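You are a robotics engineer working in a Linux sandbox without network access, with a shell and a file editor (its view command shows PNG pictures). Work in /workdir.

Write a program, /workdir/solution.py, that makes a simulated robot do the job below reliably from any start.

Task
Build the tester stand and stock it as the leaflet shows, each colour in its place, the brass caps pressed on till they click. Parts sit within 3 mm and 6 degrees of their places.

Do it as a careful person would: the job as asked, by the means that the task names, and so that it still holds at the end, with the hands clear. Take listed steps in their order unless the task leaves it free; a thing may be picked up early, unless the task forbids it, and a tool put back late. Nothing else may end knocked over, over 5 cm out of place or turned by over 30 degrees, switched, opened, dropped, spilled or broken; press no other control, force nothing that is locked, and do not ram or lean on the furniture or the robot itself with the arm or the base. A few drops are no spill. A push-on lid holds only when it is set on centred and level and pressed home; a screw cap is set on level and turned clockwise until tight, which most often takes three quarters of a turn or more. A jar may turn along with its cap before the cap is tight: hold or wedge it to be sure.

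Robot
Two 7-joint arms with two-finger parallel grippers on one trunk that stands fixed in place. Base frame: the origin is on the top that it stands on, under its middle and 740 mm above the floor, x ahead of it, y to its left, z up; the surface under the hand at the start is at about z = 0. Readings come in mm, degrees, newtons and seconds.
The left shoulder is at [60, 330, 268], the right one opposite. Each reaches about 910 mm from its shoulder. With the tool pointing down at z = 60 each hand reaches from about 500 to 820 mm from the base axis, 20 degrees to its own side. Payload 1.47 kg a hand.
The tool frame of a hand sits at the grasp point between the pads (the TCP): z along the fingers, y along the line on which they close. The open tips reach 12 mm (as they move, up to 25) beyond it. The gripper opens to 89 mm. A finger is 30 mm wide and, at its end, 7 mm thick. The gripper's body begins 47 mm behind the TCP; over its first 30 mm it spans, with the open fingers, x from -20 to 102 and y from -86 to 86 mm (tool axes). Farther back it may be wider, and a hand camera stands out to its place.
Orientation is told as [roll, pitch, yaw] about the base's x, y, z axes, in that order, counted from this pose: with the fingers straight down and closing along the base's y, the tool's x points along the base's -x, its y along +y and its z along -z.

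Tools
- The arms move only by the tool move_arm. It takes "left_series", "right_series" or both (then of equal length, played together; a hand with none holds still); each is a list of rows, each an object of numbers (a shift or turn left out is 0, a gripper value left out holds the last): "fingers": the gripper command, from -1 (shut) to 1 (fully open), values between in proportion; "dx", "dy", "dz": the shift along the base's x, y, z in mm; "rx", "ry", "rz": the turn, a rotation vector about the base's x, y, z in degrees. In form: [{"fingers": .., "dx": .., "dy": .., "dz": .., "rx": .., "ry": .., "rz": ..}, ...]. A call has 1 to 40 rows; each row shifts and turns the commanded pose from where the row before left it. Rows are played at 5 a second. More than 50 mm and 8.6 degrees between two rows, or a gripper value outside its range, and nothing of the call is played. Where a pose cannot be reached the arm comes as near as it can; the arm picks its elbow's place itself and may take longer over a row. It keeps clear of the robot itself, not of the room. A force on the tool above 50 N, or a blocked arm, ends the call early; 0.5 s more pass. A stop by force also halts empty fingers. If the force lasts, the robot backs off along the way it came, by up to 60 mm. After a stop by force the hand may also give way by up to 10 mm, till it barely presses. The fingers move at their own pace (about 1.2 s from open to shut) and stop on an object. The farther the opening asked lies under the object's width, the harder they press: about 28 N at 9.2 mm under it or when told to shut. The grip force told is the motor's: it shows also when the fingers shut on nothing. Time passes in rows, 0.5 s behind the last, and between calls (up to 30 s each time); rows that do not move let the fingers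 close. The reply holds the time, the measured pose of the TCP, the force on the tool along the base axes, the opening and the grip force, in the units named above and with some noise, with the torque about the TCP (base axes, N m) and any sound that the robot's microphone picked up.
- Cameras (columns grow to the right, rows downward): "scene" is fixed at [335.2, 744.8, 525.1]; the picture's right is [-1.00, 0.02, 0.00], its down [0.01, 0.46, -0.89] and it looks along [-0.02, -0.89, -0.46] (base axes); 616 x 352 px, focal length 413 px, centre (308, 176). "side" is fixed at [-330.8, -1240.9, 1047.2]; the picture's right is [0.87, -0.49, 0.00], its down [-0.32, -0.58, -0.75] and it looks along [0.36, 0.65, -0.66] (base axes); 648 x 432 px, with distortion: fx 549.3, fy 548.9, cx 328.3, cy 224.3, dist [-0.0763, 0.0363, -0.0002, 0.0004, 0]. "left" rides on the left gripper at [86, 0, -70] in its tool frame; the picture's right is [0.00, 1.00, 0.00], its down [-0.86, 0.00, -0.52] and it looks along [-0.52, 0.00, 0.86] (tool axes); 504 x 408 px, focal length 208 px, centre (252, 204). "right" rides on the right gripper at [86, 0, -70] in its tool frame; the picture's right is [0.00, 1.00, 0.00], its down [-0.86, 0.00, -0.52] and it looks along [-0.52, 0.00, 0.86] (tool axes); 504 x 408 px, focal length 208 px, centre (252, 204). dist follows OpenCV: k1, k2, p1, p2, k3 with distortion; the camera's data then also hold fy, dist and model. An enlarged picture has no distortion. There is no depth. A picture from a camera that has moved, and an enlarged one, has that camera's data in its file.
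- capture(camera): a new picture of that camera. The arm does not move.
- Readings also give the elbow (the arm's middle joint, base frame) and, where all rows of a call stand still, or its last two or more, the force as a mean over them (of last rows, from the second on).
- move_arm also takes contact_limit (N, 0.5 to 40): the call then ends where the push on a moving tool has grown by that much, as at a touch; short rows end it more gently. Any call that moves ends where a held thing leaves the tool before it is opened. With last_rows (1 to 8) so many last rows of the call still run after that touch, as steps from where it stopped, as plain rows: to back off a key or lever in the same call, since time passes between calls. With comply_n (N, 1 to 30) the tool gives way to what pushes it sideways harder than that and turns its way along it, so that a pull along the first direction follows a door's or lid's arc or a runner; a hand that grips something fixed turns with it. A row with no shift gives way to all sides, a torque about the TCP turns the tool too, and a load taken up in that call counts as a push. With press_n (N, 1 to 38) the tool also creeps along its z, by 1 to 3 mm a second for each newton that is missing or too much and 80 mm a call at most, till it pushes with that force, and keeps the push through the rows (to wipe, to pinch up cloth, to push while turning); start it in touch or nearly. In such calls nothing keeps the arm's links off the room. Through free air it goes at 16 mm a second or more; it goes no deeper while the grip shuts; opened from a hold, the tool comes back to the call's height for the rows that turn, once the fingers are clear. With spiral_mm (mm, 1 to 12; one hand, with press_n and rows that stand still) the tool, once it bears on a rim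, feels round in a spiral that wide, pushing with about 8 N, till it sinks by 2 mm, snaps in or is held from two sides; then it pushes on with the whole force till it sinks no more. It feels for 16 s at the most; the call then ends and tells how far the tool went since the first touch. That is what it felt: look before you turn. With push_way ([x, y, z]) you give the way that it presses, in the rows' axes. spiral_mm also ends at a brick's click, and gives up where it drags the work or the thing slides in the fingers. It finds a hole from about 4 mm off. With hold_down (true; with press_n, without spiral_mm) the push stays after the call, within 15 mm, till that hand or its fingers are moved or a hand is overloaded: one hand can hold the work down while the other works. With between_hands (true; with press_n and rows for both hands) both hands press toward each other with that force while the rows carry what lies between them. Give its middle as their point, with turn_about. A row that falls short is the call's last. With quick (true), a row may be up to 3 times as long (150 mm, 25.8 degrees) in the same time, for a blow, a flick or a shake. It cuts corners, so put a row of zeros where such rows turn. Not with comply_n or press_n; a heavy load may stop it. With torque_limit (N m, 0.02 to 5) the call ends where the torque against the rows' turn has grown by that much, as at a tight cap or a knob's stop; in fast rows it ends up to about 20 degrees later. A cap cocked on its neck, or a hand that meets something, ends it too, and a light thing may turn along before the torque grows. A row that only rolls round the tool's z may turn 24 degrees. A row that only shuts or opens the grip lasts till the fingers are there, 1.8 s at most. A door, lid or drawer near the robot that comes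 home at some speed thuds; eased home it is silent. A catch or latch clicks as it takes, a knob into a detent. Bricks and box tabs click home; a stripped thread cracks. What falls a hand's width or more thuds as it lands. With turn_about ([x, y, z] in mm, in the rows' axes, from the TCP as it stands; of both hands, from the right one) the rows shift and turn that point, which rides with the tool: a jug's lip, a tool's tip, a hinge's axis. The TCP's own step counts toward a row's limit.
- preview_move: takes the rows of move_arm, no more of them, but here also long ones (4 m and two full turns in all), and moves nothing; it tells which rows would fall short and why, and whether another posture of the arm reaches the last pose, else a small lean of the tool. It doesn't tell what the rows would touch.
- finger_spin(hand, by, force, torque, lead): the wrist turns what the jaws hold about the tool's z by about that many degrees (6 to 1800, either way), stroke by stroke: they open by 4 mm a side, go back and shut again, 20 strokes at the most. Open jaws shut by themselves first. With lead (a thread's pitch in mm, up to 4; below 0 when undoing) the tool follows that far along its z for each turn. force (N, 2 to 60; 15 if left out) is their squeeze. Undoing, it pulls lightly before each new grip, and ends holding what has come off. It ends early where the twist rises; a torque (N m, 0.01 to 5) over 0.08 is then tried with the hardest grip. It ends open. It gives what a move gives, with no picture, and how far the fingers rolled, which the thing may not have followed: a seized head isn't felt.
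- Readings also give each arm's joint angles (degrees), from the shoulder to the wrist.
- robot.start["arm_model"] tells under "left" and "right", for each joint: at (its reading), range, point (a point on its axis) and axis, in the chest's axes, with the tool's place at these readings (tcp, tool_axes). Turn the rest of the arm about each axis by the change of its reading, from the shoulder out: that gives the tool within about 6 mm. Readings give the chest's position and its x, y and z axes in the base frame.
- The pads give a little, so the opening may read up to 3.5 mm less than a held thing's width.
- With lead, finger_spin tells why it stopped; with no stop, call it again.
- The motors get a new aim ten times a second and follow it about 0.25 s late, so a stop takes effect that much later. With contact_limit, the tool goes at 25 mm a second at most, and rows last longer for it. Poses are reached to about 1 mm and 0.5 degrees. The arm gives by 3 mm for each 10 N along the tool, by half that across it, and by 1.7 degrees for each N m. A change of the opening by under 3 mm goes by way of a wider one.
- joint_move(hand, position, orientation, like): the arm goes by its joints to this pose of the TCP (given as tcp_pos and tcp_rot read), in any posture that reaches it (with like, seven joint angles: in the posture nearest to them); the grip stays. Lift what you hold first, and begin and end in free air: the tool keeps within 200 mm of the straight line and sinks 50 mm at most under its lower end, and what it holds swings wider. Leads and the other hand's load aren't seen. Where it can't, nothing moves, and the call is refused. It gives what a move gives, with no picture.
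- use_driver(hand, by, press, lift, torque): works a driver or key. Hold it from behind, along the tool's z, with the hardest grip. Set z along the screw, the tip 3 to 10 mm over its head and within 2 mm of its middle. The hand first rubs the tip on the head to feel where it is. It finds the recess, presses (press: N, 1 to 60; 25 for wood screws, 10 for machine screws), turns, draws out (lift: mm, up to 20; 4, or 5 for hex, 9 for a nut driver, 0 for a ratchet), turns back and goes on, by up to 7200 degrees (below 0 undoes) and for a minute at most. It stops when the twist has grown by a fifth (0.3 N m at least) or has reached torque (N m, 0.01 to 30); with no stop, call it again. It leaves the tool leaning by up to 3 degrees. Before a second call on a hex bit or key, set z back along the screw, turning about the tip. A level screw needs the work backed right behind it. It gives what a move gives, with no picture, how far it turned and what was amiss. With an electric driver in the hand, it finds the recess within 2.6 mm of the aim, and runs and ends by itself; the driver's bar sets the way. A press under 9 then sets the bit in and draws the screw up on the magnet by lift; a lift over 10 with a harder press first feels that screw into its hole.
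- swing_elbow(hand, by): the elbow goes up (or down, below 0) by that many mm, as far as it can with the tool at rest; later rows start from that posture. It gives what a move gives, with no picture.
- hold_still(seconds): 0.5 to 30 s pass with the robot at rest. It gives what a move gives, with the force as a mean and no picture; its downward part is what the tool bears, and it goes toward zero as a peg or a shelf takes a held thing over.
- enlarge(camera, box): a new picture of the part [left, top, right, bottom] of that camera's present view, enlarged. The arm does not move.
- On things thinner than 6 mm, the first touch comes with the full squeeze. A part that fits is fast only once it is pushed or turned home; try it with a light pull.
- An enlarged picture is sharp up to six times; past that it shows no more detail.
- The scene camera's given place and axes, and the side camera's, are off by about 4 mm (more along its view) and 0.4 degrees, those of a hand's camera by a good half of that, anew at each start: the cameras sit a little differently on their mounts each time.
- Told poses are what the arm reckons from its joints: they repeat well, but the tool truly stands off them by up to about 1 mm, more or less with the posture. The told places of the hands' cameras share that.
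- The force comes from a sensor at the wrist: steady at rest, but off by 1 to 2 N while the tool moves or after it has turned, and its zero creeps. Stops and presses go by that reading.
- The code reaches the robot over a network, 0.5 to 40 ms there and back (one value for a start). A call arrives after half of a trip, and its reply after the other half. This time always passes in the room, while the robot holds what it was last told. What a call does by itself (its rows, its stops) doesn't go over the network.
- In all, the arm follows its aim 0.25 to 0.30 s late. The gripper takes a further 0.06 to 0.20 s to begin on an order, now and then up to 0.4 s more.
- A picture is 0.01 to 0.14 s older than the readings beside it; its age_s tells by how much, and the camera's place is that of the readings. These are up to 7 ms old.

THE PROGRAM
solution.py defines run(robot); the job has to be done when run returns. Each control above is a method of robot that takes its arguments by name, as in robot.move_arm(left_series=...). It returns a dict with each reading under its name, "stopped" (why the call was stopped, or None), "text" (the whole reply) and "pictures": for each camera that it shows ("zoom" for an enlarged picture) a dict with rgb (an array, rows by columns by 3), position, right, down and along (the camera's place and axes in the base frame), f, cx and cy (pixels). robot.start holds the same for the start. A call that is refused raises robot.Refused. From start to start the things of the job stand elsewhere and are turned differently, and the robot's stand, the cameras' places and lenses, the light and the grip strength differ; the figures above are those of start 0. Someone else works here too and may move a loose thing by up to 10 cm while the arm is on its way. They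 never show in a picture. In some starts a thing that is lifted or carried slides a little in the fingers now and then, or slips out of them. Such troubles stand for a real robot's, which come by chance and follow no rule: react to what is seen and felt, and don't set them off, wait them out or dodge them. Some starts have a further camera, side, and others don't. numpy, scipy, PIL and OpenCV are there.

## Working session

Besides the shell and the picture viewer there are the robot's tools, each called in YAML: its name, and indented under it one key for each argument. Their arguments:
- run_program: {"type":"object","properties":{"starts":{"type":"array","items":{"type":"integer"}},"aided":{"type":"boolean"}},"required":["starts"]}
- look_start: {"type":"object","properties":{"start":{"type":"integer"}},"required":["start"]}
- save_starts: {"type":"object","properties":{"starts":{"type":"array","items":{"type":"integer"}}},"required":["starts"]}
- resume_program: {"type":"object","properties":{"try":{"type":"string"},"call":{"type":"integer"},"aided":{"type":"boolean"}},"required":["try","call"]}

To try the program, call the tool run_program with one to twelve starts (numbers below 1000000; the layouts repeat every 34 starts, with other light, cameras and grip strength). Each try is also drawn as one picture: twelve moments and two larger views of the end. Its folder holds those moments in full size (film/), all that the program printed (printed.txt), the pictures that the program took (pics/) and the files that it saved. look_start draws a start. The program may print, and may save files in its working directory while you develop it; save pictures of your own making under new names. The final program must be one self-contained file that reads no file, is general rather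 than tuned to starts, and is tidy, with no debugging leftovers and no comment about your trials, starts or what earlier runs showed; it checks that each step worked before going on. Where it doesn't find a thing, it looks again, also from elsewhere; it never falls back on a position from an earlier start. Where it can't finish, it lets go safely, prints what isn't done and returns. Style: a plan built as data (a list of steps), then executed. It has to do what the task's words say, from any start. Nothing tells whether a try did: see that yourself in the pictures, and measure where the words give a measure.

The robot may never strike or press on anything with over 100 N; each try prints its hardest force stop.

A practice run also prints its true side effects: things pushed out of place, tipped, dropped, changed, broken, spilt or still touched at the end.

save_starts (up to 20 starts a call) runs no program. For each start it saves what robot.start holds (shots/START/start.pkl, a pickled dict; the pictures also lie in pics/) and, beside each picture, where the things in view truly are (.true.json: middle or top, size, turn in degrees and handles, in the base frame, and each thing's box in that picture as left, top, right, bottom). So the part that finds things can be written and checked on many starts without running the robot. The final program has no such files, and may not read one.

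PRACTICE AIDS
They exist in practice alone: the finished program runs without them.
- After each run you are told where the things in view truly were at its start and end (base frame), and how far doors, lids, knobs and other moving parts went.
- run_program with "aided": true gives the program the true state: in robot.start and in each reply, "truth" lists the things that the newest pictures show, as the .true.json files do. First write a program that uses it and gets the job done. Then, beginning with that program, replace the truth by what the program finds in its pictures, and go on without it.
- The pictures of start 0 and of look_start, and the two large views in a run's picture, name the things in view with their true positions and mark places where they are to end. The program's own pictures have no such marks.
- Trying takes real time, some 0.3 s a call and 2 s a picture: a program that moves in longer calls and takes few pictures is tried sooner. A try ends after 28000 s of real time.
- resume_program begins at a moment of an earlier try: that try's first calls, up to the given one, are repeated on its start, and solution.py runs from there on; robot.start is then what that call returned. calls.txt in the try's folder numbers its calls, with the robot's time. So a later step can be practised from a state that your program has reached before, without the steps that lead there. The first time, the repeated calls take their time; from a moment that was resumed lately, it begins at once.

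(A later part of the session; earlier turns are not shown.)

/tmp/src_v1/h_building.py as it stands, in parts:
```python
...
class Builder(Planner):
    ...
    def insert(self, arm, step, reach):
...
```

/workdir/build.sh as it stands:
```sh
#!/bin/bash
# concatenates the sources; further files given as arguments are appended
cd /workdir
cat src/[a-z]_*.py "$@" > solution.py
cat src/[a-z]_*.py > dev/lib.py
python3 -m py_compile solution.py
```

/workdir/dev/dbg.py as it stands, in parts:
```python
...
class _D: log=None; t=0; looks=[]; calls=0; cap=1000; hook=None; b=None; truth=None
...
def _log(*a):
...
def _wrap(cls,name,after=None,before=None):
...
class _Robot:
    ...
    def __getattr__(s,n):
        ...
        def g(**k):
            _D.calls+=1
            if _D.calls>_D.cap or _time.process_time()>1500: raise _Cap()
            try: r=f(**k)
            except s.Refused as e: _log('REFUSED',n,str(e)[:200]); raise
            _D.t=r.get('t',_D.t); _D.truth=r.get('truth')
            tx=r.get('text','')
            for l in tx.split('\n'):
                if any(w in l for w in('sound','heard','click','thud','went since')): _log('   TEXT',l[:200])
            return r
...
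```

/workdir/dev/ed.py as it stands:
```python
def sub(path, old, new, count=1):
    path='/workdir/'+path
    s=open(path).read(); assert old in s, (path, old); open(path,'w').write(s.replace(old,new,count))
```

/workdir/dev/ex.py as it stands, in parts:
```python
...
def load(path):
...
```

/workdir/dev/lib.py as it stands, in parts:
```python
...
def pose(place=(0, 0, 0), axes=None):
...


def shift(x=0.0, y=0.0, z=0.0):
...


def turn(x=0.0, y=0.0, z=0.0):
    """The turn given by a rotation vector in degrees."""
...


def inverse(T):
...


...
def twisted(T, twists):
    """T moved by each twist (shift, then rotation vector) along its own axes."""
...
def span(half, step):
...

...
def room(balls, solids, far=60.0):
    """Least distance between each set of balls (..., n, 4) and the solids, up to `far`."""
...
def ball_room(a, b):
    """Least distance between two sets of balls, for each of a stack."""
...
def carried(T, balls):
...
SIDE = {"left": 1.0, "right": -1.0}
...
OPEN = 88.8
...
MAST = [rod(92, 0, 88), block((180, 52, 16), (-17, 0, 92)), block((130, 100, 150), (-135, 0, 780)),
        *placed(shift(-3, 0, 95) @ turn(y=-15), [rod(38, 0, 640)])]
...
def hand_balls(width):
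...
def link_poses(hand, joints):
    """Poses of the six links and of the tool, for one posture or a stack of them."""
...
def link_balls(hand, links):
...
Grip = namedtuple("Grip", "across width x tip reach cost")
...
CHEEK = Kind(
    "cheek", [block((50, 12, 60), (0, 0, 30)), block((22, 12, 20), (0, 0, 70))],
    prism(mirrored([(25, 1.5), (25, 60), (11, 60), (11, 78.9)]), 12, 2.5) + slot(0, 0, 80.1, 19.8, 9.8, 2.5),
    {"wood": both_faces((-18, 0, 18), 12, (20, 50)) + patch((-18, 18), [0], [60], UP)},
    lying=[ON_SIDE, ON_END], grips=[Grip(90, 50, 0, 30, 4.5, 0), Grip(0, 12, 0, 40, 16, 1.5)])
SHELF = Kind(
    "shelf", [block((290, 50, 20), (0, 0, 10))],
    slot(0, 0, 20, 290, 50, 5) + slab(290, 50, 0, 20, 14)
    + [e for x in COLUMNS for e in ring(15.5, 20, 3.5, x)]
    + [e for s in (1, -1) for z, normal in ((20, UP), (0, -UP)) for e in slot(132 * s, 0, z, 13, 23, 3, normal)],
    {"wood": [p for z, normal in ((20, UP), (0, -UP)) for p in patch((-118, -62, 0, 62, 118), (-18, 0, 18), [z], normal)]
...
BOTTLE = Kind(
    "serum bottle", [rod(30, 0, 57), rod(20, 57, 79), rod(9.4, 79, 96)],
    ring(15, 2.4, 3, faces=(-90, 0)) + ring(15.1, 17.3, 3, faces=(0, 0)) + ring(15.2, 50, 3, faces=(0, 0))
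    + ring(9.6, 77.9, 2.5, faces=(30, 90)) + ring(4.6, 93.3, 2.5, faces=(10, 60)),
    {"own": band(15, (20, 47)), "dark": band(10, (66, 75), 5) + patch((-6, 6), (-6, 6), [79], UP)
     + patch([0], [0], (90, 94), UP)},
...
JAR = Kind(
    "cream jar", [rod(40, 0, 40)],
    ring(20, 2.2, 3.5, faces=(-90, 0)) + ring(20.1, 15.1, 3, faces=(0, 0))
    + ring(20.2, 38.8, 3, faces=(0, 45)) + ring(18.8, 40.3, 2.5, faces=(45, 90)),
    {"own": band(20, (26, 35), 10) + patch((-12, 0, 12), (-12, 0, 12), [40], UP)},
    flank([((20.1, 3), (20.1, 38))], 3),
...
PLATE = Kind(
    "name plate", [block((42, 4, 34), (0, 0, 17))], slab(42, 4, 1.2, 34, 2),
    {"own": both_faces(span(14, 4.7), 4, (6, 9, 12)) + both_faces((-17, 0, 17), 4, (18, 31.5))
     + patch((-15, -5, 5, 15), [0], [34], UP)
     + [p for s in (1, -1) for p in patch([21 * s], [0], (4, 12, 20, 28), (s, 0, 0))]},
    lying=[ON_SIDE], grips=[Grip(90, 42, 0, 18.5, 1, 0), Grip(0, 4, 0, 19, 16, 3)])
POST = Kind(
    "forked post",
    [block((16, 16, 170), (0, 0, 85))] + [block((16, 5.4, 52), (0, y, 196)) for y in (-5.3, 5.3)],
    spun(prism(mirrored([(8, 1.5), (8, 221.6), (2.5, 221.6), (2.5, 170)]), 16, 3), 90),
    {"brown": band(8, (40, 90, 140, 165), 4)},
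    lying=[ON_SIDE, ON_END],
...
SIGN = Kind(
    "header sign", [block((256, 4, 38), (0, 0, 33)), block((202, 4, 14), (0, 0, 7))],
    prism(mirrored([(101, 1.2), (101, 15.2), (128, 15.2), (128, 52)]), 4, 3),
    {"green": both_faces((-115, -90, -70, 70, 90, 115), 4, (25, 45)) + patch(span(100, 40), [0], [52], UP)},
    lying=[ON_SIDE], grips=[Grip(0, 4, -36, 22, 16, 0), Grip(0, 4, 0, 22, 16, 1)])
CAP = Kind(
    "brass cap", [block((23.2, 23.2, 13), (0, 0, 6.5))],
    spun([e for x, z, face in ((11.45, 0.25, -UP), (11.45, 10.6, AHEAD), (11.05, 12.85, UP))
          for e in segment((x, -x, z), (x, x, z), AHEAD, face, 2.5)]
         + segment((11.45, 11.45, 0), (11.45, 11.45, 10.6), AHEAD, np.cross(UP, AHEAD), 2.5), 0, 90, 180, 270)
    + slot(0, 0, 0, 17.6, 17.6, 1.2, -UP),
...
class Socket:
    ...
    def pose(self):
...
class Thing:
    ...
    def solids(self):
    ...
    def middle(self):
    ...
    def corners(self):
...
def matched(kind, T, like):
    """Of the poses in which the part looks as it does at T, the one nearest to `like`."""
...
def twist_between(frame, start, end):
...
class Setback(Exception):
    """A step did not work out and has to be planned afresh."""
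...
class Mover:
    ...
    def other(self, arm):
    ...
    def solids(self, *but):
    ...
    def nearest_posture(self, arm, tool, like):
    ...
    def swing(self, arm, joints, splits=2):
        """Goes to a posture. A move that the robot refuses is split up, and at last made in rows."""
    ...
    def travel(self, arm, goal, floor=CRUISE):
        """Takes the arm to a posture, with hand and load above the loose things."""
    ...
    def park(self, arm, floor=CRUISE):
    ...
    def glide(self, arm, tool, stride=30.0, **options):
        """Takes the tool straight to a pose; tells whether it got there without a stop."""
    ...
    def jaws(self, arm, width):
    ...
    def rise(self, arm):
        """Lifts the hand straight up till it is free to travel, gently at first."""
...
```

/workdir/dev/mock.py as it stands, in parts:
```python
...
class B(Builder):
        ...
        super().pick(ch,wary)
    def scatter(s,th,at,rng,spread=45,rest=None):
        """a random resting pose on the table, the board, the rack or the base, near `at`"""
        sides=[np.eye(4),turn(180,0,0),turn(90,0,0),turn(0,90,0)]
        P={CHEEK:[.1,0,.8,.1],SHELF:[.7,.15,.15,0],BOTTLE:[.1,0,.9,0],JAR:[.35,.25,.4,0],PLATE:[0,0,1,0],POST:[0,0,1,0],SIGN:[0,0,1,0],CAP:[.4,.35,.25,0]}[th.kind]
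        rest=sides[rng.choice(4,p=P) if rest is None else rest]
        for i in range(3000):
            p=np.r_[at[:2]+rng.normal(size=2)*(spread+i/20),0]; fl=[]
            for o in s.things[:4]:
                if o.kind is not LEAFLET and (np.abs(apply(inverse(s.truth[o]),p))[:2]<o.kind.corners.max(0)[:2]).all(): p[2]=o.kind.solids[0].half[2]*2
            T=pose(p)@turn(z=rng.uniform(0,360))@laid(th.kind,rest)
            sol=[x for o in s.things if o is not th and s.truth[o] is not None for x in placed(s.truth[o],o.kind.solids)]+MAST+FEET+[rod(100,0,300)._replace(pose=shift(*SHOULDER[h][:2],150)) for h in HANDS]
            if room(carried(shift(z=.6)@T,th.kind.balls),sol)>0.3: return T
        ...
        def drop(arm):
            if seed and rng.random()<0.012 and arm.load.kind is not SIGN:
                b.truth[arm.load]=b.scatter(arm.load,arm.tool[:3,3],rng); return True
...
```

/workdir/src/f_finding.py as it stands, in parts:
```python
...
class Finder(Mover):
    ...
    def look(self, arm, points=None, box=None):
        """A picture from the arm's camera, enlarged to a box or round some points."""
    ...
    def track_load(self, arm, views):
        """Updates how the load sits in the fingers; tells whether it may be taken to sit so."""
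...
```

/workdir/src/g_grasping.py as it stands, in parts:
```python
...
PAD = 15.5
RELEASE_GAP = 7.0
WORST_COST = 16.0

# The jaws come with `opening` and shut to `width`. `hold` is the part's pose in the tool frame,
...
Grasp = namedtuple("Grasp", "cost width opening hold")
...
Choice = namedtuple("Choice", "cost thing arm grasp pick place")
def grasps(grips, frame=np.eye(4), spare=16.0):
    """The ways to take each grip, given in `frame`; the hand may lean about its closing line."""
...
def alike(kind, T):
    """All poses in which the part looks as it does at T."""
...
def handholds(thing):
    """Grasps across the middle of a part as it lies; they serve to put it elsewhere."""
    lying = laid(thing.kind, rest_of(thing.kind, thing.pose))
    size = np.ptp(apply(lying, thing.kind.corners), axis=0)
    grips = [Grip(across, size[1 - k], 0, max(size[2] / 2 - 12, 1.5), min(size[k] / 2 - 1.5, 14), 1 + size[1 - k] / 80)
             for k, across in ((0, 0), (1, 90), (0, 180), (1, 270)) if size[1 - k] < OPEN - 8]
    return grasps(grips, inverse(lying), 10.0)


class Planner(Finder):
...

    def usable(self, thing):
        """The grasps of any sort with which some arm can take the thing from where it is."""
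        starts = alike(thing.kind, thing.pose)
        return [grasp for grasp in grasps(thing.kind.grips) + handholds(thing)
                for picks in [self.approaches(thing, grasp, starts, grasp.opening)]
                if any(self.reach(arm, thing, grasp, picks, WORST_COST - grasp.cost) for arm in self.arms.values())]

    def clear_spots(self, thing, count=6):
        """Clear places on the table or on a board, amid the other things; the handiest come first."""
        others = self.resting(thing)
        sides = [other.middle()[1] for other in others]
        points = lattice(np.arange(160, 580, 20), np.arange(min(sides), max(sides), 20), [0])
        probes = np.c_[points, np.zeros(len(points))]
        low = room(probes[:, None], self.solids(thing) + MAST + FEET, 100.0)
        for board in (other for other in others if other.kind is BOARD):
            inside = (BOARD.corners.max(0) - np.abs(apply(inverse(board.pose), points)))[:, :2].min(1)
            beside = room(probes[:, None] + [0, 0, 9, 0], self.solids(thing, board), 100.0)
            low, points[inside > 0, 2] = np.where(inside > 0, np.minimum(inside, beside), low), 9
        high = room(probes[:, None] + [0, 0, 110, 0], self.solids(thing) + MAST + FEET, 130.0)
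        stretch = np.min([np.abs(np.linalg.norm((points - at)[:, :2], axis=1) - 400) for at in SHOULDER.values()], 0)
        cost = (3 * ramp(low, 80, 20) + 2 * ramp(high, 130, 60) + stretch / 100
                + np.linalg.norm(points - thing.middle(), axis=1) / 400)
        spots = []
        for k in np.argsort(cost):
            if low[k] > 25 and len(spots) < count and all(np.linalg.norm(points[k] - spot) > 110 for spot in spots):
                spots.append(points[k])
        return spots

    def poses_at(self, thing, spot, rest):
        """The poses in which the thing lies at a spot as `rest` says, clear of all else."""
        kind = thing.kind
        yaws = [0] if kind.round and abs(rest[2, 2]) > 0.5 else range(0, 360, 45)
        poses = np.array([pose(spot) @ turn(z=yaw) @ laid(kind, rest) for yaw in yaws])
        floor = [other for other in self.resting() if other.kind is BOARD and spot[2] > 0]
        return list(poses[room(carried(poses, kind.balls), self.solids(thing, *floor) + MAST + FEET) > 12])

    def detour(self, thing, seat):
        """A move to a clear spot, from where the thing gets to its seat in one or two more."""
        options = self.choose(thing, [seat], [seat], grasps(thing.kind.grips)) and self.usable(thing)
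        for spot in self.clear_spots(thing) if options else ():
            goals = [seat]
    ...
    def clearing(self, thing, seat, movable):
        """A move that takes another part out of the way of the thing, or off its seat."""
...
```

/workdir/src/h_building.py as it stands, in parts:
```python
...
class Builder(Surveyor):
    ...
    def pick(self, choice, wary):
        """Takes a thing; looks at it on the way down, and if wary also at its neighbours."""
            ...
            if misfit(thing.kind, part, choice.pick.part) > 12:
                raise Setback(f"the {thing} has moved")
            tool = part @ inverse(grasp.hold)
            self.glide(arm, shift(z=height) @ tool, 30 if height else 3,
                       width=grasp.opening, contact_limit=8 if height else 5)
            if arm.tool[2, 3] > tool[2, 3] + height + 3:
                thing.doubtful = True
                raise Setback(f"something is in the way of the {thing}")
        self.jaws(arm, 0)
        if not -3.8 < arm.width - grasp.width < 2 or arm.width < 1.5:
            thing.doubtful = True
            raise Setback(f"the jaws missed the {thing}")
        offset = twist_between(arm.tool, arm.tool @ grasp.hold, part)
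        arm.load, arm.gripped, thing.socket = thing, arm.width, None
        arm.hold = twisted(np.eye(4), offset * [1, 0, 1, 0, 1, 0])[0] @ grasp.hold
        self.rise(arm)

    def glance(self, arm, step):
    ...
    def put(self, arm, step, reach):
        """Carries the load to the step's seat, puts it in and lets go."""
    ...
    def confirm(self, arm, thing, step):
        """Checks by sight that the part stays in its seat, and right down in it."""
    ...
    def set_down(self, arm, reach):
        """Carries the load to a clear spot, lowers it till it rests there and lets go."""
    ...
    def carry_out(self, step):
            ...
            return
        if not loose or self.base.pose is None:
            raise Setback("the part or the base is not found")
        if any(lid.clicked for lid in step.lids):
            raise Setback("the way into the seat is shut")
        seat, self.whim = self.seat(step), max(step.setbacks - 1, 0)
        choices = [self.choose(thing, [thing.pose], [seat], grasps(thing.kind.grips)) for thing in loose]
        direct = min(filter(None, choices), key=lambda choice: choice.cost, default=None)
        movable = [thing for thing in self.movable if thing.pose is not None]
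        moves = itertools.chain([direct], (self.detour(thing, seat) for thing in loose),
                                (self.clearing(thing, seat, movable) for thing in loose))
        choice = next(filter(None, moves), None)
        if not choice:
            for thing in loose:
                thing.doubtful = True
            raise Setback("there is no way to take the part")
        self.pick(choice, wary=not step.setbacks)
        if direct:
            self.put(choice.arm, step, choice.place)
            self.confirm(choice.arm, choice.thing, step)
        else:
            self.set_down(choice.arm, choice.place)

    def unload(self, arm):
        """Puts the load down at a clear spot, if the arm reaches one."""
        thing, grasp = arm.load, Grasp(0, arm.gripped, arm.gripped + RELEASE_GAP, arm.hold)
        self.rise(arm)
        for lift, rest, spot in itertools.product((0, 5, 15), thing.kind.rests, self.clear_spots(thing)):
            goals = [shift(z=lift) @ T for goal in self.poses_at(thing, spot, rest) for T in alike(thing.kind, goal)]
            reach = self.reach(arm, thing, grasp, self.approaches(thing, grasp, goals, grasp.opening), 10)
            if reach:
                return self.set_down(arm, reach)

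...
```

```bash
cd /workdir && python3 - <<'E'
import sys; sys.path.insert(0,'dev')
from ed import sub
G='src/g_grasping.py'
sub(G,'''RELEASE_GAP = 7.0
''','''RELEASE_GAP = 7.0
STANDOFF = 75.0
''')
sub(G,'''    """Grasps across the middle of a part as it lies; they serve to put it elsewhere."""''','''    """Grasps across a part as it lies; they serve to put it elsewhere."""''')
sub(G,'''    grips = [Grip(across, size[1 - k], 0, max(size[2] / 2 - 12, 1.5), min(size[k] / 2 - 1.5, 14), 1 + size[1 - k] / 80)
             for k, across in ((0, 0), (1, 90), (0, 180), (1, 270)) if size[1 - k] < OPEN - 8]
''','''    grips = [Grip(across, size[1 - k], x, max(size[2] / 2 - 12, 1.5), min(size[k] / 2 - 1.5, 14),
                  1 + size[1 - k] / 80 + abs(x) / 60)
             for k, across in ((0, 0), (1, 90), (0, 180), (1, 270)) if size[1 - k] < OPEN - 8
             for x in span(45 * (size[k] > 200), 45)]
''')
sub(G,'''    def usable(self, thing):
        """The grasps of any sort with which some arm can take the thing from where it is."""
        starts = alike(thing.kind, thing.pose)
        return [grasp for grasp in grasps(thing.kind.grips) + handholds(thing)
                for picks in [self.approaches(thing, grasp, starts, grasp.opening)]
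                if any(self.reach(arm, thing, grasp, picks, WORST_COST - grasp.cost) for arm in self.arms.values())]
''','''    def usable(self, thing):
        """The grasps of any sort with which some arm can take the thing from where it is."""
        return [grasp for grasp in grasps(thing.kind.grips) + handholds(thing)
                if any(self.holds(thing, thing.pose, [grasp]))]

    def holds(self, thing, T, options):
        """Each of the optional grasps with each arm that can have it on the thing at this pose."""
        for grasp in options:
            approaches = self.approaches(thing, grasp, alike(thing.kind, T), grasp.opening)
            for arm in self.arms.values():
                reach = self.reach(arm, thing, grasp, approaches, WORST_COST - grasp.cost)
                if reach:
                    yield Choice(grasp.cost + reach.cost, thing, arm, grasp, reach, reach)

    def meeting(self, first, second, twist):
        """The two moves, joined at a pose of the thing in the air that suits both arms; or None."""
        thing, moves, best, bound = first.thing, (first, second), None, 10.0
        frames = twisted(np.eye(4), np.c_[self.random.uniform((300, -150, 390), (480, 150, 480), (1500, 3)),
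                                          Rotation.random(1500, self.random).as_rotvec(degrees=True)])
        parts = frames[:, None] @ pose(-thing.kind.middle) @ np.array([np.eye(4), turn(z=twist)])
        tools = parts @ np.array([inverse(move.grasp.hold) for move in moves])
        facing = (tools[..., 2, 2] < 0.15) & (tools[..., 1, 2] * [SIDE[move.arm.hand] for move in moves] < -0.3)
        for pair, hands in itertools.islice(zip(parts[facing.all(1)], tools[facing.all(1)]), 40):
            reaches = [self.reach(move.arm, thing, move.grasp, [(0, part)], bound) for move, part in zip(moves, pair)]
            if all(reaches) and reaches[0].cost + reaches[1].cost < bound:
                limbs = [np.vstack(link_balls(move.arm.hand, link_poses(move.arm.hand, reach.joints)))
                         for move, reach in zip(moves, reaches)]
                hands = carried(hands, hand_balls(OPEN))
                back = self.nearest_posture(
                    second.arm, pair[1] @ inverse(second.grasp.hold) @ shift(z=-STANDOFF), reaches[1].joints)
                if (back is not None and np.abs(back - reaches[1].joints).max() < 30
                        and min(ball_room(limbs[k], np.vstack([limbs[1 - k], hands[1 - k]])) for k in (0, 1)) > 35
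                        and room(hands, self.solids(thing) + MAST).min() > 35):
                    bound = reaches[0].cost + reaches[1].cost
                    best = first._replace(place=reaches[0]), second._replace(pick=reaches[1]._replace(joints=back))
        return best

    def relay(self, thing, seat):
        """Two moves that take a long part to its seat from hand to hand, or None."""
        if thing.kind.radius < 100:
            return None
        ways = itertools.product(self.holds(thing, thing.pose, handholds(thing)),
                                 self.holds(thing, seat, grasps(thing.kind.grips)), thing.kind.turns)
        backing = np.array([shift(z=-back) for back in np.linspace(0, STANDOFF, 4)])

        def apart(first, second, twist):
            giver = carried(inverse(first.grasp.hold) @ backing, hand_balls(first.grasp.width + RELEASE_GAP))
            taker = carried(turn(z=twist) @ inverse(second.grasp.hold) @ backing, hand_balls(second.grasp.opening))
            return min(ball_room(giver[0], taker).min(), ball_room(giver, taker[0]).min()) > 22

        ways = sorted((way for way in ways if way[0].arm is not way[1].arm), key=lambda way: way[0].cost + way[1].cost)
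        meetings = (self.meeting(*way) for way in ways if apart(*way))
        return next(filter(None, itertools.islice(meetings, 8)), None)
''')
H='src/h_building.py'
sub(H,'''        self.jaws(arm, 0)
        if not -3.8 < arm.width - grasp.width < 2 or arm.width < 1.5:
            thing.doubtful = True
            raise Setback(f"the jaws missed the {thing}")
        offset = twist_between(arm.tool, arm.tool @ grasp.hold, part)
        arm.load, arm.gripped, thing.socket = thing, arm.width, None
        arm.hold = twisted(np.eye(4), offset * [1, 0, 1, 0, 1, 0])[0] @ grasp.hold
        self.rise(arm)
''','''        if not self.clasp(choice, part):
            thing.doubtful = True
            raise Setback(f"the jaws missed the {thing}")
        self.rise(arm)

    def clasp(self, choice, part):
        """Shuts the jaws on the thing, which has the pose `part`; tells whether they hold it."""
        thing, arm, grasp = choice.thing, choice.arm, choice.grasp
        self.jaws(arm, 0)
        if max(grasp.width - 3.8, 1.5) < arm.width < grasp.width + 2:
            offset = twist_between(arm.tool, arm.tool @ grasp.hold, part)
            arm.load, arm.gripped, thing.socket = thing, arm.width, None
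            arm.hold = twisted(np.eye(4), offset * [1, 0, 1, 0, 1, 0])[0] @ grasp.hold
        return bool(arm.load)

    def hand_over(self, first, second):
        """Passes the load from the hand of the first move to that of the second."""
        thing, giver, taker = first.thing, first.arm, second.arm
        self.travel(giver, first.place.joints)
        self.travel(taker, second.pick.joints)
        if not self.track_load(giver, [self.look(giver), self.look(giver, thing.corners())]):
            raise Setback(f"the {thing} is not seen in the fingers")
        part = matched(thing.kind, thing.pose, second.pick.part)
        tool = part @ inverse(second.grasp.hold)
        self.glide(taker, tool @ shift(z=-STANDOFF), width=second.grasp.opening)
        if self.glide(taker, tool, 5, contact_limit=4):
            giver.load = None
            giver.load = None if self.clasp(second, part) else thing
        free = taker if giver.load else giver
        self.jaws(free, free.width + RELEASE_GAP + 1)
        self.glide(free, free.aim @ shift(z=-STANDOFF), 8)
        self.park(free)
        if giver.load:
            raise Setback(f"the {taker.hand} hand does not get hold of the {thing}")
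''')
sub(H,'''        movable = [thing for thing in self.movable if thing.pose is not None]
        moves = itertools.chain([direct], (self.detour(thing, seat) for thing in loose),
                                (self.clearing(thing, seat, movable) for thing in loose))
        choice = next(filter(None, moves), None)
        if not choice:
            for thing in loose:
                thing.doubtful = True
            raise Setback("there is no way to take the part")
        self.pick(choice, wary=not step.setbacks)
        if direct:
            self.put(choice.arm, step, choice.place)
            self.confirm(choice.arm, choice.thing, step)
        else:
            self.set_down(choice.arm, choice.place)
''','''        moves = [direct] if direct else next(filter(None, (self.relay(thing, seat) for thing in loose)), None)
        if moves:
            self.pick(moves[0], wary=not step.setbacks)
            if not direct:
                self.hand_over(*moves)
            self.put(moves[-1].arm, step, moves[-1].place)
            return self.confirm(moves[-1].arm, moves[-1].thing, step)
        movable = [thing for thing in self.movable if thing.pose is not None]
        choice = next(filter(None, itertools.chain((self.detour(thing, seat) for thing in loose),
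                                                   (self.clearing(thing, seat, movable) for thing in loose))), None)
        if not choice:
            for thing in loose:
                thing.doubtful = True
            raise Setback("there is no way to take the part")
        self.pick(choice, wary=not step.setbacks)
        self.set_down(choice.arm, choice.place)
''')
sub(H,'''        thing, grasp = arm.load, Grasp(0, arm.gripped, arm.gripped + RELEASE_GAP, arm.hold)
        self.rise(arm)
''','''        thing, grasp = arm.load, Grasp(0, arm.gripped, arm.gripped + RELEASE_GAP, arm.hold)
        self.rise(arm)
        self.park(self.other(arm))
''')
E
./build.sh; ls dev/*.py dev/world*.pkl | tr '\n' ' '; cat dev/t16.py | head -40
```

```text
dev/caps.py dev/crop.py dev/dbg.py dev/ed.py dev/ex.py dev/exp1.py dev/exp2.py dev/exp3.py dev/kin0.py dev/lib.py dev/mock.py dev/model_main.py dev/open0.py dev/pole.py dev/replay.py dev/res.py dev/stats.py dev/survey_main.py dev/t1.py dev/t10.py dev/t11.py dev/t12.py dev/t13.py dev/t14.py dev/t15.py dev/t16.py dev/t17.py dev/t18.py dev/t19.py dev/t2.py dev/t20.py dev/t21.py dev/t3.py dev/t4.py dev/t5.py dev/t6.py dev/t7.py dev/t8.py dev/t9.py dev/top.py dev/vis.py dev/world0.pkl dev/world10.pkl dev/world11.pkl dev/world12.pkl dev/world13.pkl dev/world14.pkl dev/world2.pkl dev/world3.pkl dev/world7.pkl dev/world8.pkl """planning after random drops"""
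from top import *
import collections
N=int(sys.argv[1]); seed=int(sys.argv[2]); ks=list(map(int,sys.argv[3:])); rng=np.random.default_rng(seed); res=collections.defaultdict(list); fails=[]
lib.print=lambda *a: None
for i in range(N):
    n=rng.choice([0,2,3,7,8,10,11,12,13,14]); k=ks[i%len(ks)]; b,steps=upto(n,k); st=steps[k]
    th=[t for t in b.suited(st) if t.socket not in b.seats][0]; s=rng.random()
    at=th.middle()*s+(1-s)*st.socket.pose()[:3,3]; T=b.scatter(th,at,rng); b.truth[th]=T; b.settle(th,T)
    for o in b.suited(st):
        if o is not th and o.socket not in b.seats: o.colour='spare'
    t=time.process_time(); err=[]
    for tr in range(5):
        try: b.carry_out(st)
        except Setback as e:
            err.append(str(e)); b.recover(False)
            if 'no way' in str(e): break
        if st not in b.undone(steps): break
    ok=st not in b.undone(steps); res[st.kind.name,round(angle(T[:3,2],UP)),round(abs(T[2,0]))].append(len(b.moves) if ok else 'X')
    if not ok or err: print(n,k,'ok' if ok else 'FAIL',apply(T,th.kind.middle).round(),T[:3,2].round(1),b.moves,err,'%.0fs'%(time.process_time()-t),flush=True)
    if not ok: fails.append((n,k,T))
for k in sorted(res): print(k,res[k])
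pickle.dump(fails,open(f'/tmp/fails{seed}.pkl','wb'))
```

```bash
cd /workdir && python3 - <<'E'
import sys; sys.path.insert(0,'dev')
from ed import sub
sub('dev/mock.py','''    def scatter(''','''    def clasp(s,ch,part):
        s.robot.expect=ch.grasp.width; return super().clasp(ch,part)
    def hand_over(s,a,b):
        s.moves.append('HAND %.1f %.1f'%(a.place.cost,b.pick.cost)); super().hand_over(a,b)
    def scatter(''')
sub('dev/mock.py',' and arm.load.kind is not SIGN','')
E
cd dev; (time python3 t16.py 20 1 17 > /tmp/a.txt) 2>&1 | grep real & (time python3 t16.py 24 2 2 2 15 > /tmp/b.txt) 2>&1 | grep real; wait; cat /tmp/a.txt /tmp/b.txt | cut -c1-260
```

```text
real	0m43.450s
real	0m57.979s
10 17 FAIL [ 359. -124.   28.] [-0.9  0.4  0. ] [] ['there is no way to take the part'] 1s
14 17 FAIL [ 344. -158.   28.] [-0.9 -0.5  0. ] [] ['there is no way to take the part'] 2s
('header sign', 90, 0) [2, 'X', 2, 2, 2, 2, 2, 2, 2, 2, 2, 2, 2, 2, 'X', 2, 2, 2, 2, 2]
10 2 FAIL [ 323. -427.   34.] [-0. -1.  0.] [] ['there is no way to take the part'] 4s
0 2 FAIL [ 272. -317.   36.] [0. 0. 1.] [] ['there is no way to take the part'] 17s
('forked post', 90, 0) [1, 1, 2, 2, 1, 1, 1, 1]
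('shelf', 0, 0) [1, 1, 1, 1, 3, 1, 1, 1, 1, 'X']
('shelf', 90, 0) [2, 'X', 2, 2, 2]
('shelf', 180, 0) [2]
```

```bash
cd /workdir && cat > dev/drop.py <<'E'


# ---- development: forced drops
_D.cap=1350; _D.plan=None; _D.pending=None; _D.seen={}
def _release(m,arm):
    _log('DROP',arm.load,arm.load.middle().round())
    m.jaws(arm,arm.width+9); m.jaws(arm,0)
def _after_pick(m,r,c,ch,*a,**k):
    if _D.plan is None:
        _D.rng=g=np.random.default_rng(int(abs(m.base.middle()[:2].round(-1)@[1000,1]))+SALT)
        _D.plan=[(KINDS[i],g.integers(COUNT[KINDS[i]])) for i in g.choice(len(KINDS),NDROP,replace=False,p=np.array(WEIGHT)/sum(WEIGHT))]
    kind=ch.thing.kind; n=_D.seen[kind]=_D.seen.get(kind,-1)+1
    if (kind,n) in _D.plan:
        if _D.rng.random()<0.45: _release(m,ch.arm)
        _D.pending=_D.rng.uniform(0.15,0.9)
_wrap(Builder,'pick',_after_pick)
def _before_swing(m,arm,joints,*a):
    if _D.pending and arm.load:
        u,_D.pending=_D.pending,None
        m.swing(arm,arm.joints+(joints-arm.joints)*u); _release(m,arm)
_wrap(Mover,'swing',None,_before_swing)
_wrap(Builder,'hand_over',lambda m,r,c,a,b:_log('HANDED',a.thing),lambda m,a,b:_log('HANDOVER',a.thing,'%.1f %.1f'%(a.place.cost,b.pick.cost),'then w%g'%b.grasp.width))
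KINDS=[CHEEK,SHELF,BOTTLE,JAR,PLATE,POST,SIGN,CAP]; COUNT={CHEEK:2,SHELF:1,BOTTLE:4,JAR:4,PLATE:4,POST:2,SIGN:1,CAP:2}
SALT=0; NDROP=4; WEIGHT=[1,1,1,1,1.3,1.2,1.6,1.6]
E
sed -i 's/process_time()>1500/process_time()>2500/' dev/dbg.py; ./build.sh dev/dbg.py dev/drop.py
```

```text
(no output)
```

run_program:
  starts: [5,7,16,17,18,19,0,2,8,11,13,14]
  aided: true

```text
start 5: the program ran to its end; ended at 706 s after 360 calls; force stops 0; side effects: none; picture: runs/025_start5/film.png
truly, at the start (base frame, mm): tester stand base middle [262.0, -122.0, 13.0], turned -90.0 degrees; shelf cheek middle [240.0, -395.0, 49.0], turned -90.0 degrees; forked post middle [460.0, -395.0, 120.0], turned -90.0 degrees; shelf cheek middle [325.0, -395.0, 49.0], turned -90.0 degrees; forked post middle [460.0, -340.0, 120.0], turned -90.0 degrees; bottle shelf middle [377.0, -566.0, 17.0], turned -24.0 degrees; header sign middle [345.0, -450.0, 35.0], turned 0.0 degrees; purple serum tester middle [328.0, 198.0, 57.0], turned 125.0 degrees; purple cream tester middle [225.0, 415.0, 20.0], turned -7.0 degrees; purple name plate middle [335.0, -337.0, 26.0], turned -90.0 degrees; pink serum tester middle [353.0, 357.0, 48.0], turned 72.0 degrees; pink cream tester middle [367.0, 95.0, 29.0], turned -115.0 degrees; pink name plate middle [225.0, -337.0, 26.0], turned -90.0 degrees; green serum tester middle [561.0, -168.0, 48.0], turned 38.0 degrees; green cream tester middle [140.0, 75.0, 20.0], turned -162.0 degrees; green name plate middle [390.0, -337.0, 26.0], turned -90.0 degrees
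truly, at the end (base frame, mm): tester stand base middle [262.0, -122.0, 13.0], turned -90.0 degrees; shelf cheek middle [289.0, -254.0, 50.0], turned 90.0 degrees; forked post middle [460.0, -395.0, 120.0], turned -90.0 degrees; shelf cheek middle [287.0, 10.0, 50.0], turned -90.0 degrees; forked post middle [460.0, -340.0, 120.0], turned -90.0 degrees; bottle shelf middle [288.0, -122.0, 80.0], turned 90.0 degrees; header sign middle [345.0, -450.0, 35.0], turned 0.0 degrees; purple serum tester middle [287.0, -28.0, 123.0], turned 107.0 degrees; purple cream tester middle [225.0, 415.0, 20.0], turned -7.0 degrees; purple name plate middle [335.0, -337.0, 26.0], turned -90.0 degrees; pink serum tester middle [288.0, -91.0, 123.0], turned 85.0 degrees; pink cream tester middle [367.0, 95.0, 29.0], turned -115.0 degrees; pink name plate middle [225.0, -337.0, 26.0], turned -90.0 degrees; green serum tester middle [289.0, -153.0, 123.0], turned -43.0 degrees; green cream tester middle [140.0, 75.0, 20.0], turned -162.0 degrees; green name plate middle [390.0, -337.0, 26.0], turned -90.0 degrees
109 shelf at +0 mm: the yellow serum bottle is not where it was
217 yellow serum bottle at +93 mm: the yellow serum bottle is not where it was
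230 yellow serum bottle at +93 mm: there is no way to take the part
240 yellow serum bottle at +93 mm: there is no way to take the part
266 yellow serum bottle at +93 mm: there is no way to take the part
276 yellow serum bottle at +93 mm: there is no way to take the part
286 yellow serum bottle at +93 mm: there is no way to take the part
313 yellow serum bottle at +93 mm: there is no way to take the part
323 yellow serum bottle at +93 mm: there is no way to take the part
333 yellow serum bottle at +93 mm: there is no way to take the part
357 yellow serum bottle at +93 mm: there is no way to take the part
360 Not done: yellow serum bottle at +93 mm; purple cream jar at -93 mm; pink cream jar at -31 mm; green cream jar at +31 mm; yellow cream jar at +93 mm; purple name plate at -93 mm; pink name plate at -31 mm; green name plate at +31 mm; yellow name plate at +93 mm; forked post at -110 mm; forked post at +110 mm; header sign at +0 mm; brass cap at -110 mm; brass cap at +110 mm

start 7: the program ran to its end; ended at 2230 s after 1247 calls; force stops 2, the hardest at 50 N; side effects: none; picture: runs/025_start7/film.png
truly, at the start (base frame, mm): tester stand base middle [219.0, -110.0, 13.0], turned 8.0 degrees; shelf cheek middle [234.0, -394.0, 49.0], turned -91.0 degrees; forked post middle [454.0, -399.0, 120.0], turned -91.0 degrees; shelf cheek middle [319.0, -396.0, 49.0], turned -91.0 degrees; forked post middle [455.0, -344.0, 120.0], turned -91.0 degrees; bottle shelf middle [382.0, -543.0, 19.0], turned -165.0 degrees; header sign middle [338.0, -451.0, 35.0], turned -1.0 degrees; purple serum tester middle [495.0, 190.0, 39.0], turned -91.0 degrees; purple cream tester middle [357.0, 68.0, 29.0], turned 9.0 degrees; purple name plate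 middle [330.0, -338.0, 26.0], turned -91.0 degrees; pink serum tester middle [378.0, 135.0, 57.0], turned 76.0 degrees; pink cream tester middle [523.0, -121.0, 20.0], turned 49.0 degrees; pink name plate middle [220.0, -335.0, 26.0], turned -91.0 degrees; green serum tester middle [424.0, -18.0, 48.0], turned 121.0 degrees; green cream tester middle [343.0, 344.0, 20.0], turned 110.0 degrees; green name plate middle [385.0, -339.0, 26.0], turned -91.0 degrees
truly, at the end (base frame, mm): tester stand base middle [219.0, -110.0, 13.0], turned 8.0 degrees; shelf cheek middle [347.0, -66.0, 50.0], turned -172.0 degrees; forked post middle [318.0, -26.0, 121.0], turned -172.0 degrees; shelf cheek middle [85.0, -102.0, 50.0], turned 8.0 degrees; forked post middle [100.0, -56.0, 121.0], turned -172.0 degrees; bottle shelf middle [216.0, -83.0, 80.0], turned 8.0 degrees; header sign middle [357.0, -418.0, 24.0], turned 11.0 degrees; purple serum tester middle [124.0, -95.0, 123.0], turned -82.0 degrees; purple cream tester middle [131.0, -155.0, 30.0], turned 19.0 degrees; purple name plate middle [137.0, -194.0, 27.0], turned -172.0 degrees; pink serum tester middle [186.0, -87.0, 123.0], turned 20.0 degrees; pink cream tester middle [193.0, -146.0, 30.0], turned -106.0 degrees; pink name plate middle [199.0, -186.0, 27.0], turned -173.0 degrees; green serum tester middle [247.0, -79.0, 123.0], turned 93.0 degrees; green cream tester middle [254.0, -138.0, 30.0], turned 88.0 degrees; green name plate middle [259.0, -177.0, 27.0], turned 8.0 degrees
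76 cheek at +132 mm: the cheek slipped out of the fingers
115 cheek at +132 mm: the cheek is not where it was
154 cheek at +132 mm: there is no way to take the part
182 cheek at +132 mm: there is no way to take the part
194 cheek at +132 mm: the cheek is not where it was
228 cheek at +132 mm: the cheek is not where it was
304 cheek at +132 mm: the cheek is not seen in its seat
348 shelf at +0 mm: the shelf slipped out of the fingers
419 purple serum bottle at -93 mm: something is in the way of the purple serum bottle
435 purple serum bottle at -93 mm: something is in the way of the purple serum bottle
451 purple serum bottle at -93 mm: something is in the way of the purple serum bottle
547 purple serum bottle at -93 mm: something is in the way of the purple serum bottle
570 purple serum bottle at -93 mm: the purple serum bottle slipped out of the fingers
616 purple serum bottle at -93 mm: the base is not where it was
655 purple serum bottle at -93 mm: the purple serum bottle slipped out of the fingers
1002 header sign at +0 mm: the header sign slipped out of the fingers
1038 header sign at +0 mm: the jaws missed the header sign
1056 header sign at +0 mm: the jaws missed the header sign
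1096 header sign at +0 mm: the jaws missed the header sign
1114 header sign at +0 mm: the jaws missed the header sign
1132 header sign at +0 mm: the jaws missed the header sign
1169 header sign at +0 mm: the jaws missed the header sign
1186 header sign at +0 mm: the jaws missed the header sign
1204 header sign at +0 mm: the jaws missed the header sign
1242 header sign at +0 mm: the jaws missed the header sign
1247 Not done: header sign at +0 mm; brass cap at -110 mm; brass cap at +110 mm

start 16: the program ran to its end; ended at 662 s after 359 calls; force stops 0; side effects: none; picture: runs/025_start16/film.png
truly, at the start (base frame, mm): tester stand base middle [276.0, -86.0, 13.0], turned -90.0 degrees; shelf cheek middle [240.0, -345.0, 49.0], turned -90.0 degrees; forked post middle [460.0, -345.0, 120.0], turned -90.0 degrees; shelf cheek middle [325.0, -345.0, 49.0], turned -90.0 degrees; forked post middle [460.0, -290.0, 120.0], turned -90.0 degrees; bottle shelf middle [288.0, -453.0, 19.0], turned -178.0 degrees; header sign middle [345.0, -400.0, 35.0], turned 0.0 degrees; purple serum tester middle [130.0, 113.0, 48.0], turned -82.0 degrees; purple cream tester middle [157.0, 283.0, 20.0], turned 36.0 degrees; purple name plate middle [335.0, -287.0, 26.0], turned -90.0 degrees; pink serum tester middle [209.0, 155.0, 57.0], turned -134.0 degrees; pink cream tester middle [294.0, 471.0, 20.0], turned 12.0 degrees; pink name plate middle [225.0, -287.0, 26.0], turned -90.0 degrees; green serum tester middle [427.0, -183.0, 48.0], turned 148.0 degrees; green cream tester middle [108.0, 51.0, 20.0], turned -164.0 degrees; green name plate middle [390.0, -287.0, 26.0], turned -90.0 degrees
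truly, at the end (base frame, mm): tester stand base middle [276.0, -86.0, 13.0], turned -90.0 degrees; shelf cheek middle [302.0, -218.0, 50.0], turned -90.0 degrees; forked post middle [460.0, -345.0, 120.0], turned -90.0 degrees; shelf cheek middle [302.0, 46.0, 50.0], turned -90.0 degrees; forked post middle [460.0, -290.0, 120.0], turned -90.0 degrees; bottle shelf middle [302.0, -86.0, 80.0], turned -90.0 degrees; header sign middle [345.0, -400.0, 35.0], turned 0.0 degrees; purple serum tester middle [170.0, 32.0, 15.0], turned -174.0 degrees; purple cream tester middle [157.0, 283.0, 20.0], turned 36.0 degrees; purple name plate middle [335.0, -287.0, 26.0], turned -90.0 degrees; pink serum tester middle [302.0, -54.0, 123.0], turned -154.0 degrees; pink cream tester middle [294.0, 471.0, 20.0], turned 12.0 degrees; pink name plate middle [225.0, -287.0, 26.0], turned -90.0 degrees; green serum tester middle [302.0, -116.0, 123.0], turned 71.0 degrees; green cream tester middle [108.0, 51.0, 20.0], turned -164.0 degrees; green name plate middle [390.0, -287.0, 26.0], turned -90.0 degrees
124 purple serum bottle at -93 mm: the purple serum bottle slipped out of the fingers
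152 purple serum bottle at -93 mm: there is no way to take the part
162 purple serum bottle at -93 mm: there is no way to take the part
259 purple serum bottle at -93 mm: there is no way to take the part
269 purple serum bottle at -93 mm: there is no way to take the part
279 purple serum bottle at -93 mm: there is no way to take the part
306 purple serum bottle at -93 mm: there is no way to take the part
316 purple serum bottle at -93 mm: there is no way to take the part
326 purple serum bottle at -93 mm: there is no way to take the part
355 purple serum bottle at -93 mm: there is no way to take the part
359 Not done: purple serum bottle at -93 mm; purple cream jar at -93 mm; pink cream jar at -31 mm; green cream jar at +31 mm; yellow cream jar at +93 mm; purple name plate at -93 mm; pink name plate at -31 mm; green name plate at +31 mm; yellow name plate at +93 mm; forked post at -110 mm; forked post at +110 mm; header sign at +0 mm; brass cap at -110 mm; brass cap at +110 mm

start 17: the program ran to its end; ended at 513 s after 257 calls; force stops 0; side effects: none; picture: runs/025_start17/film.png
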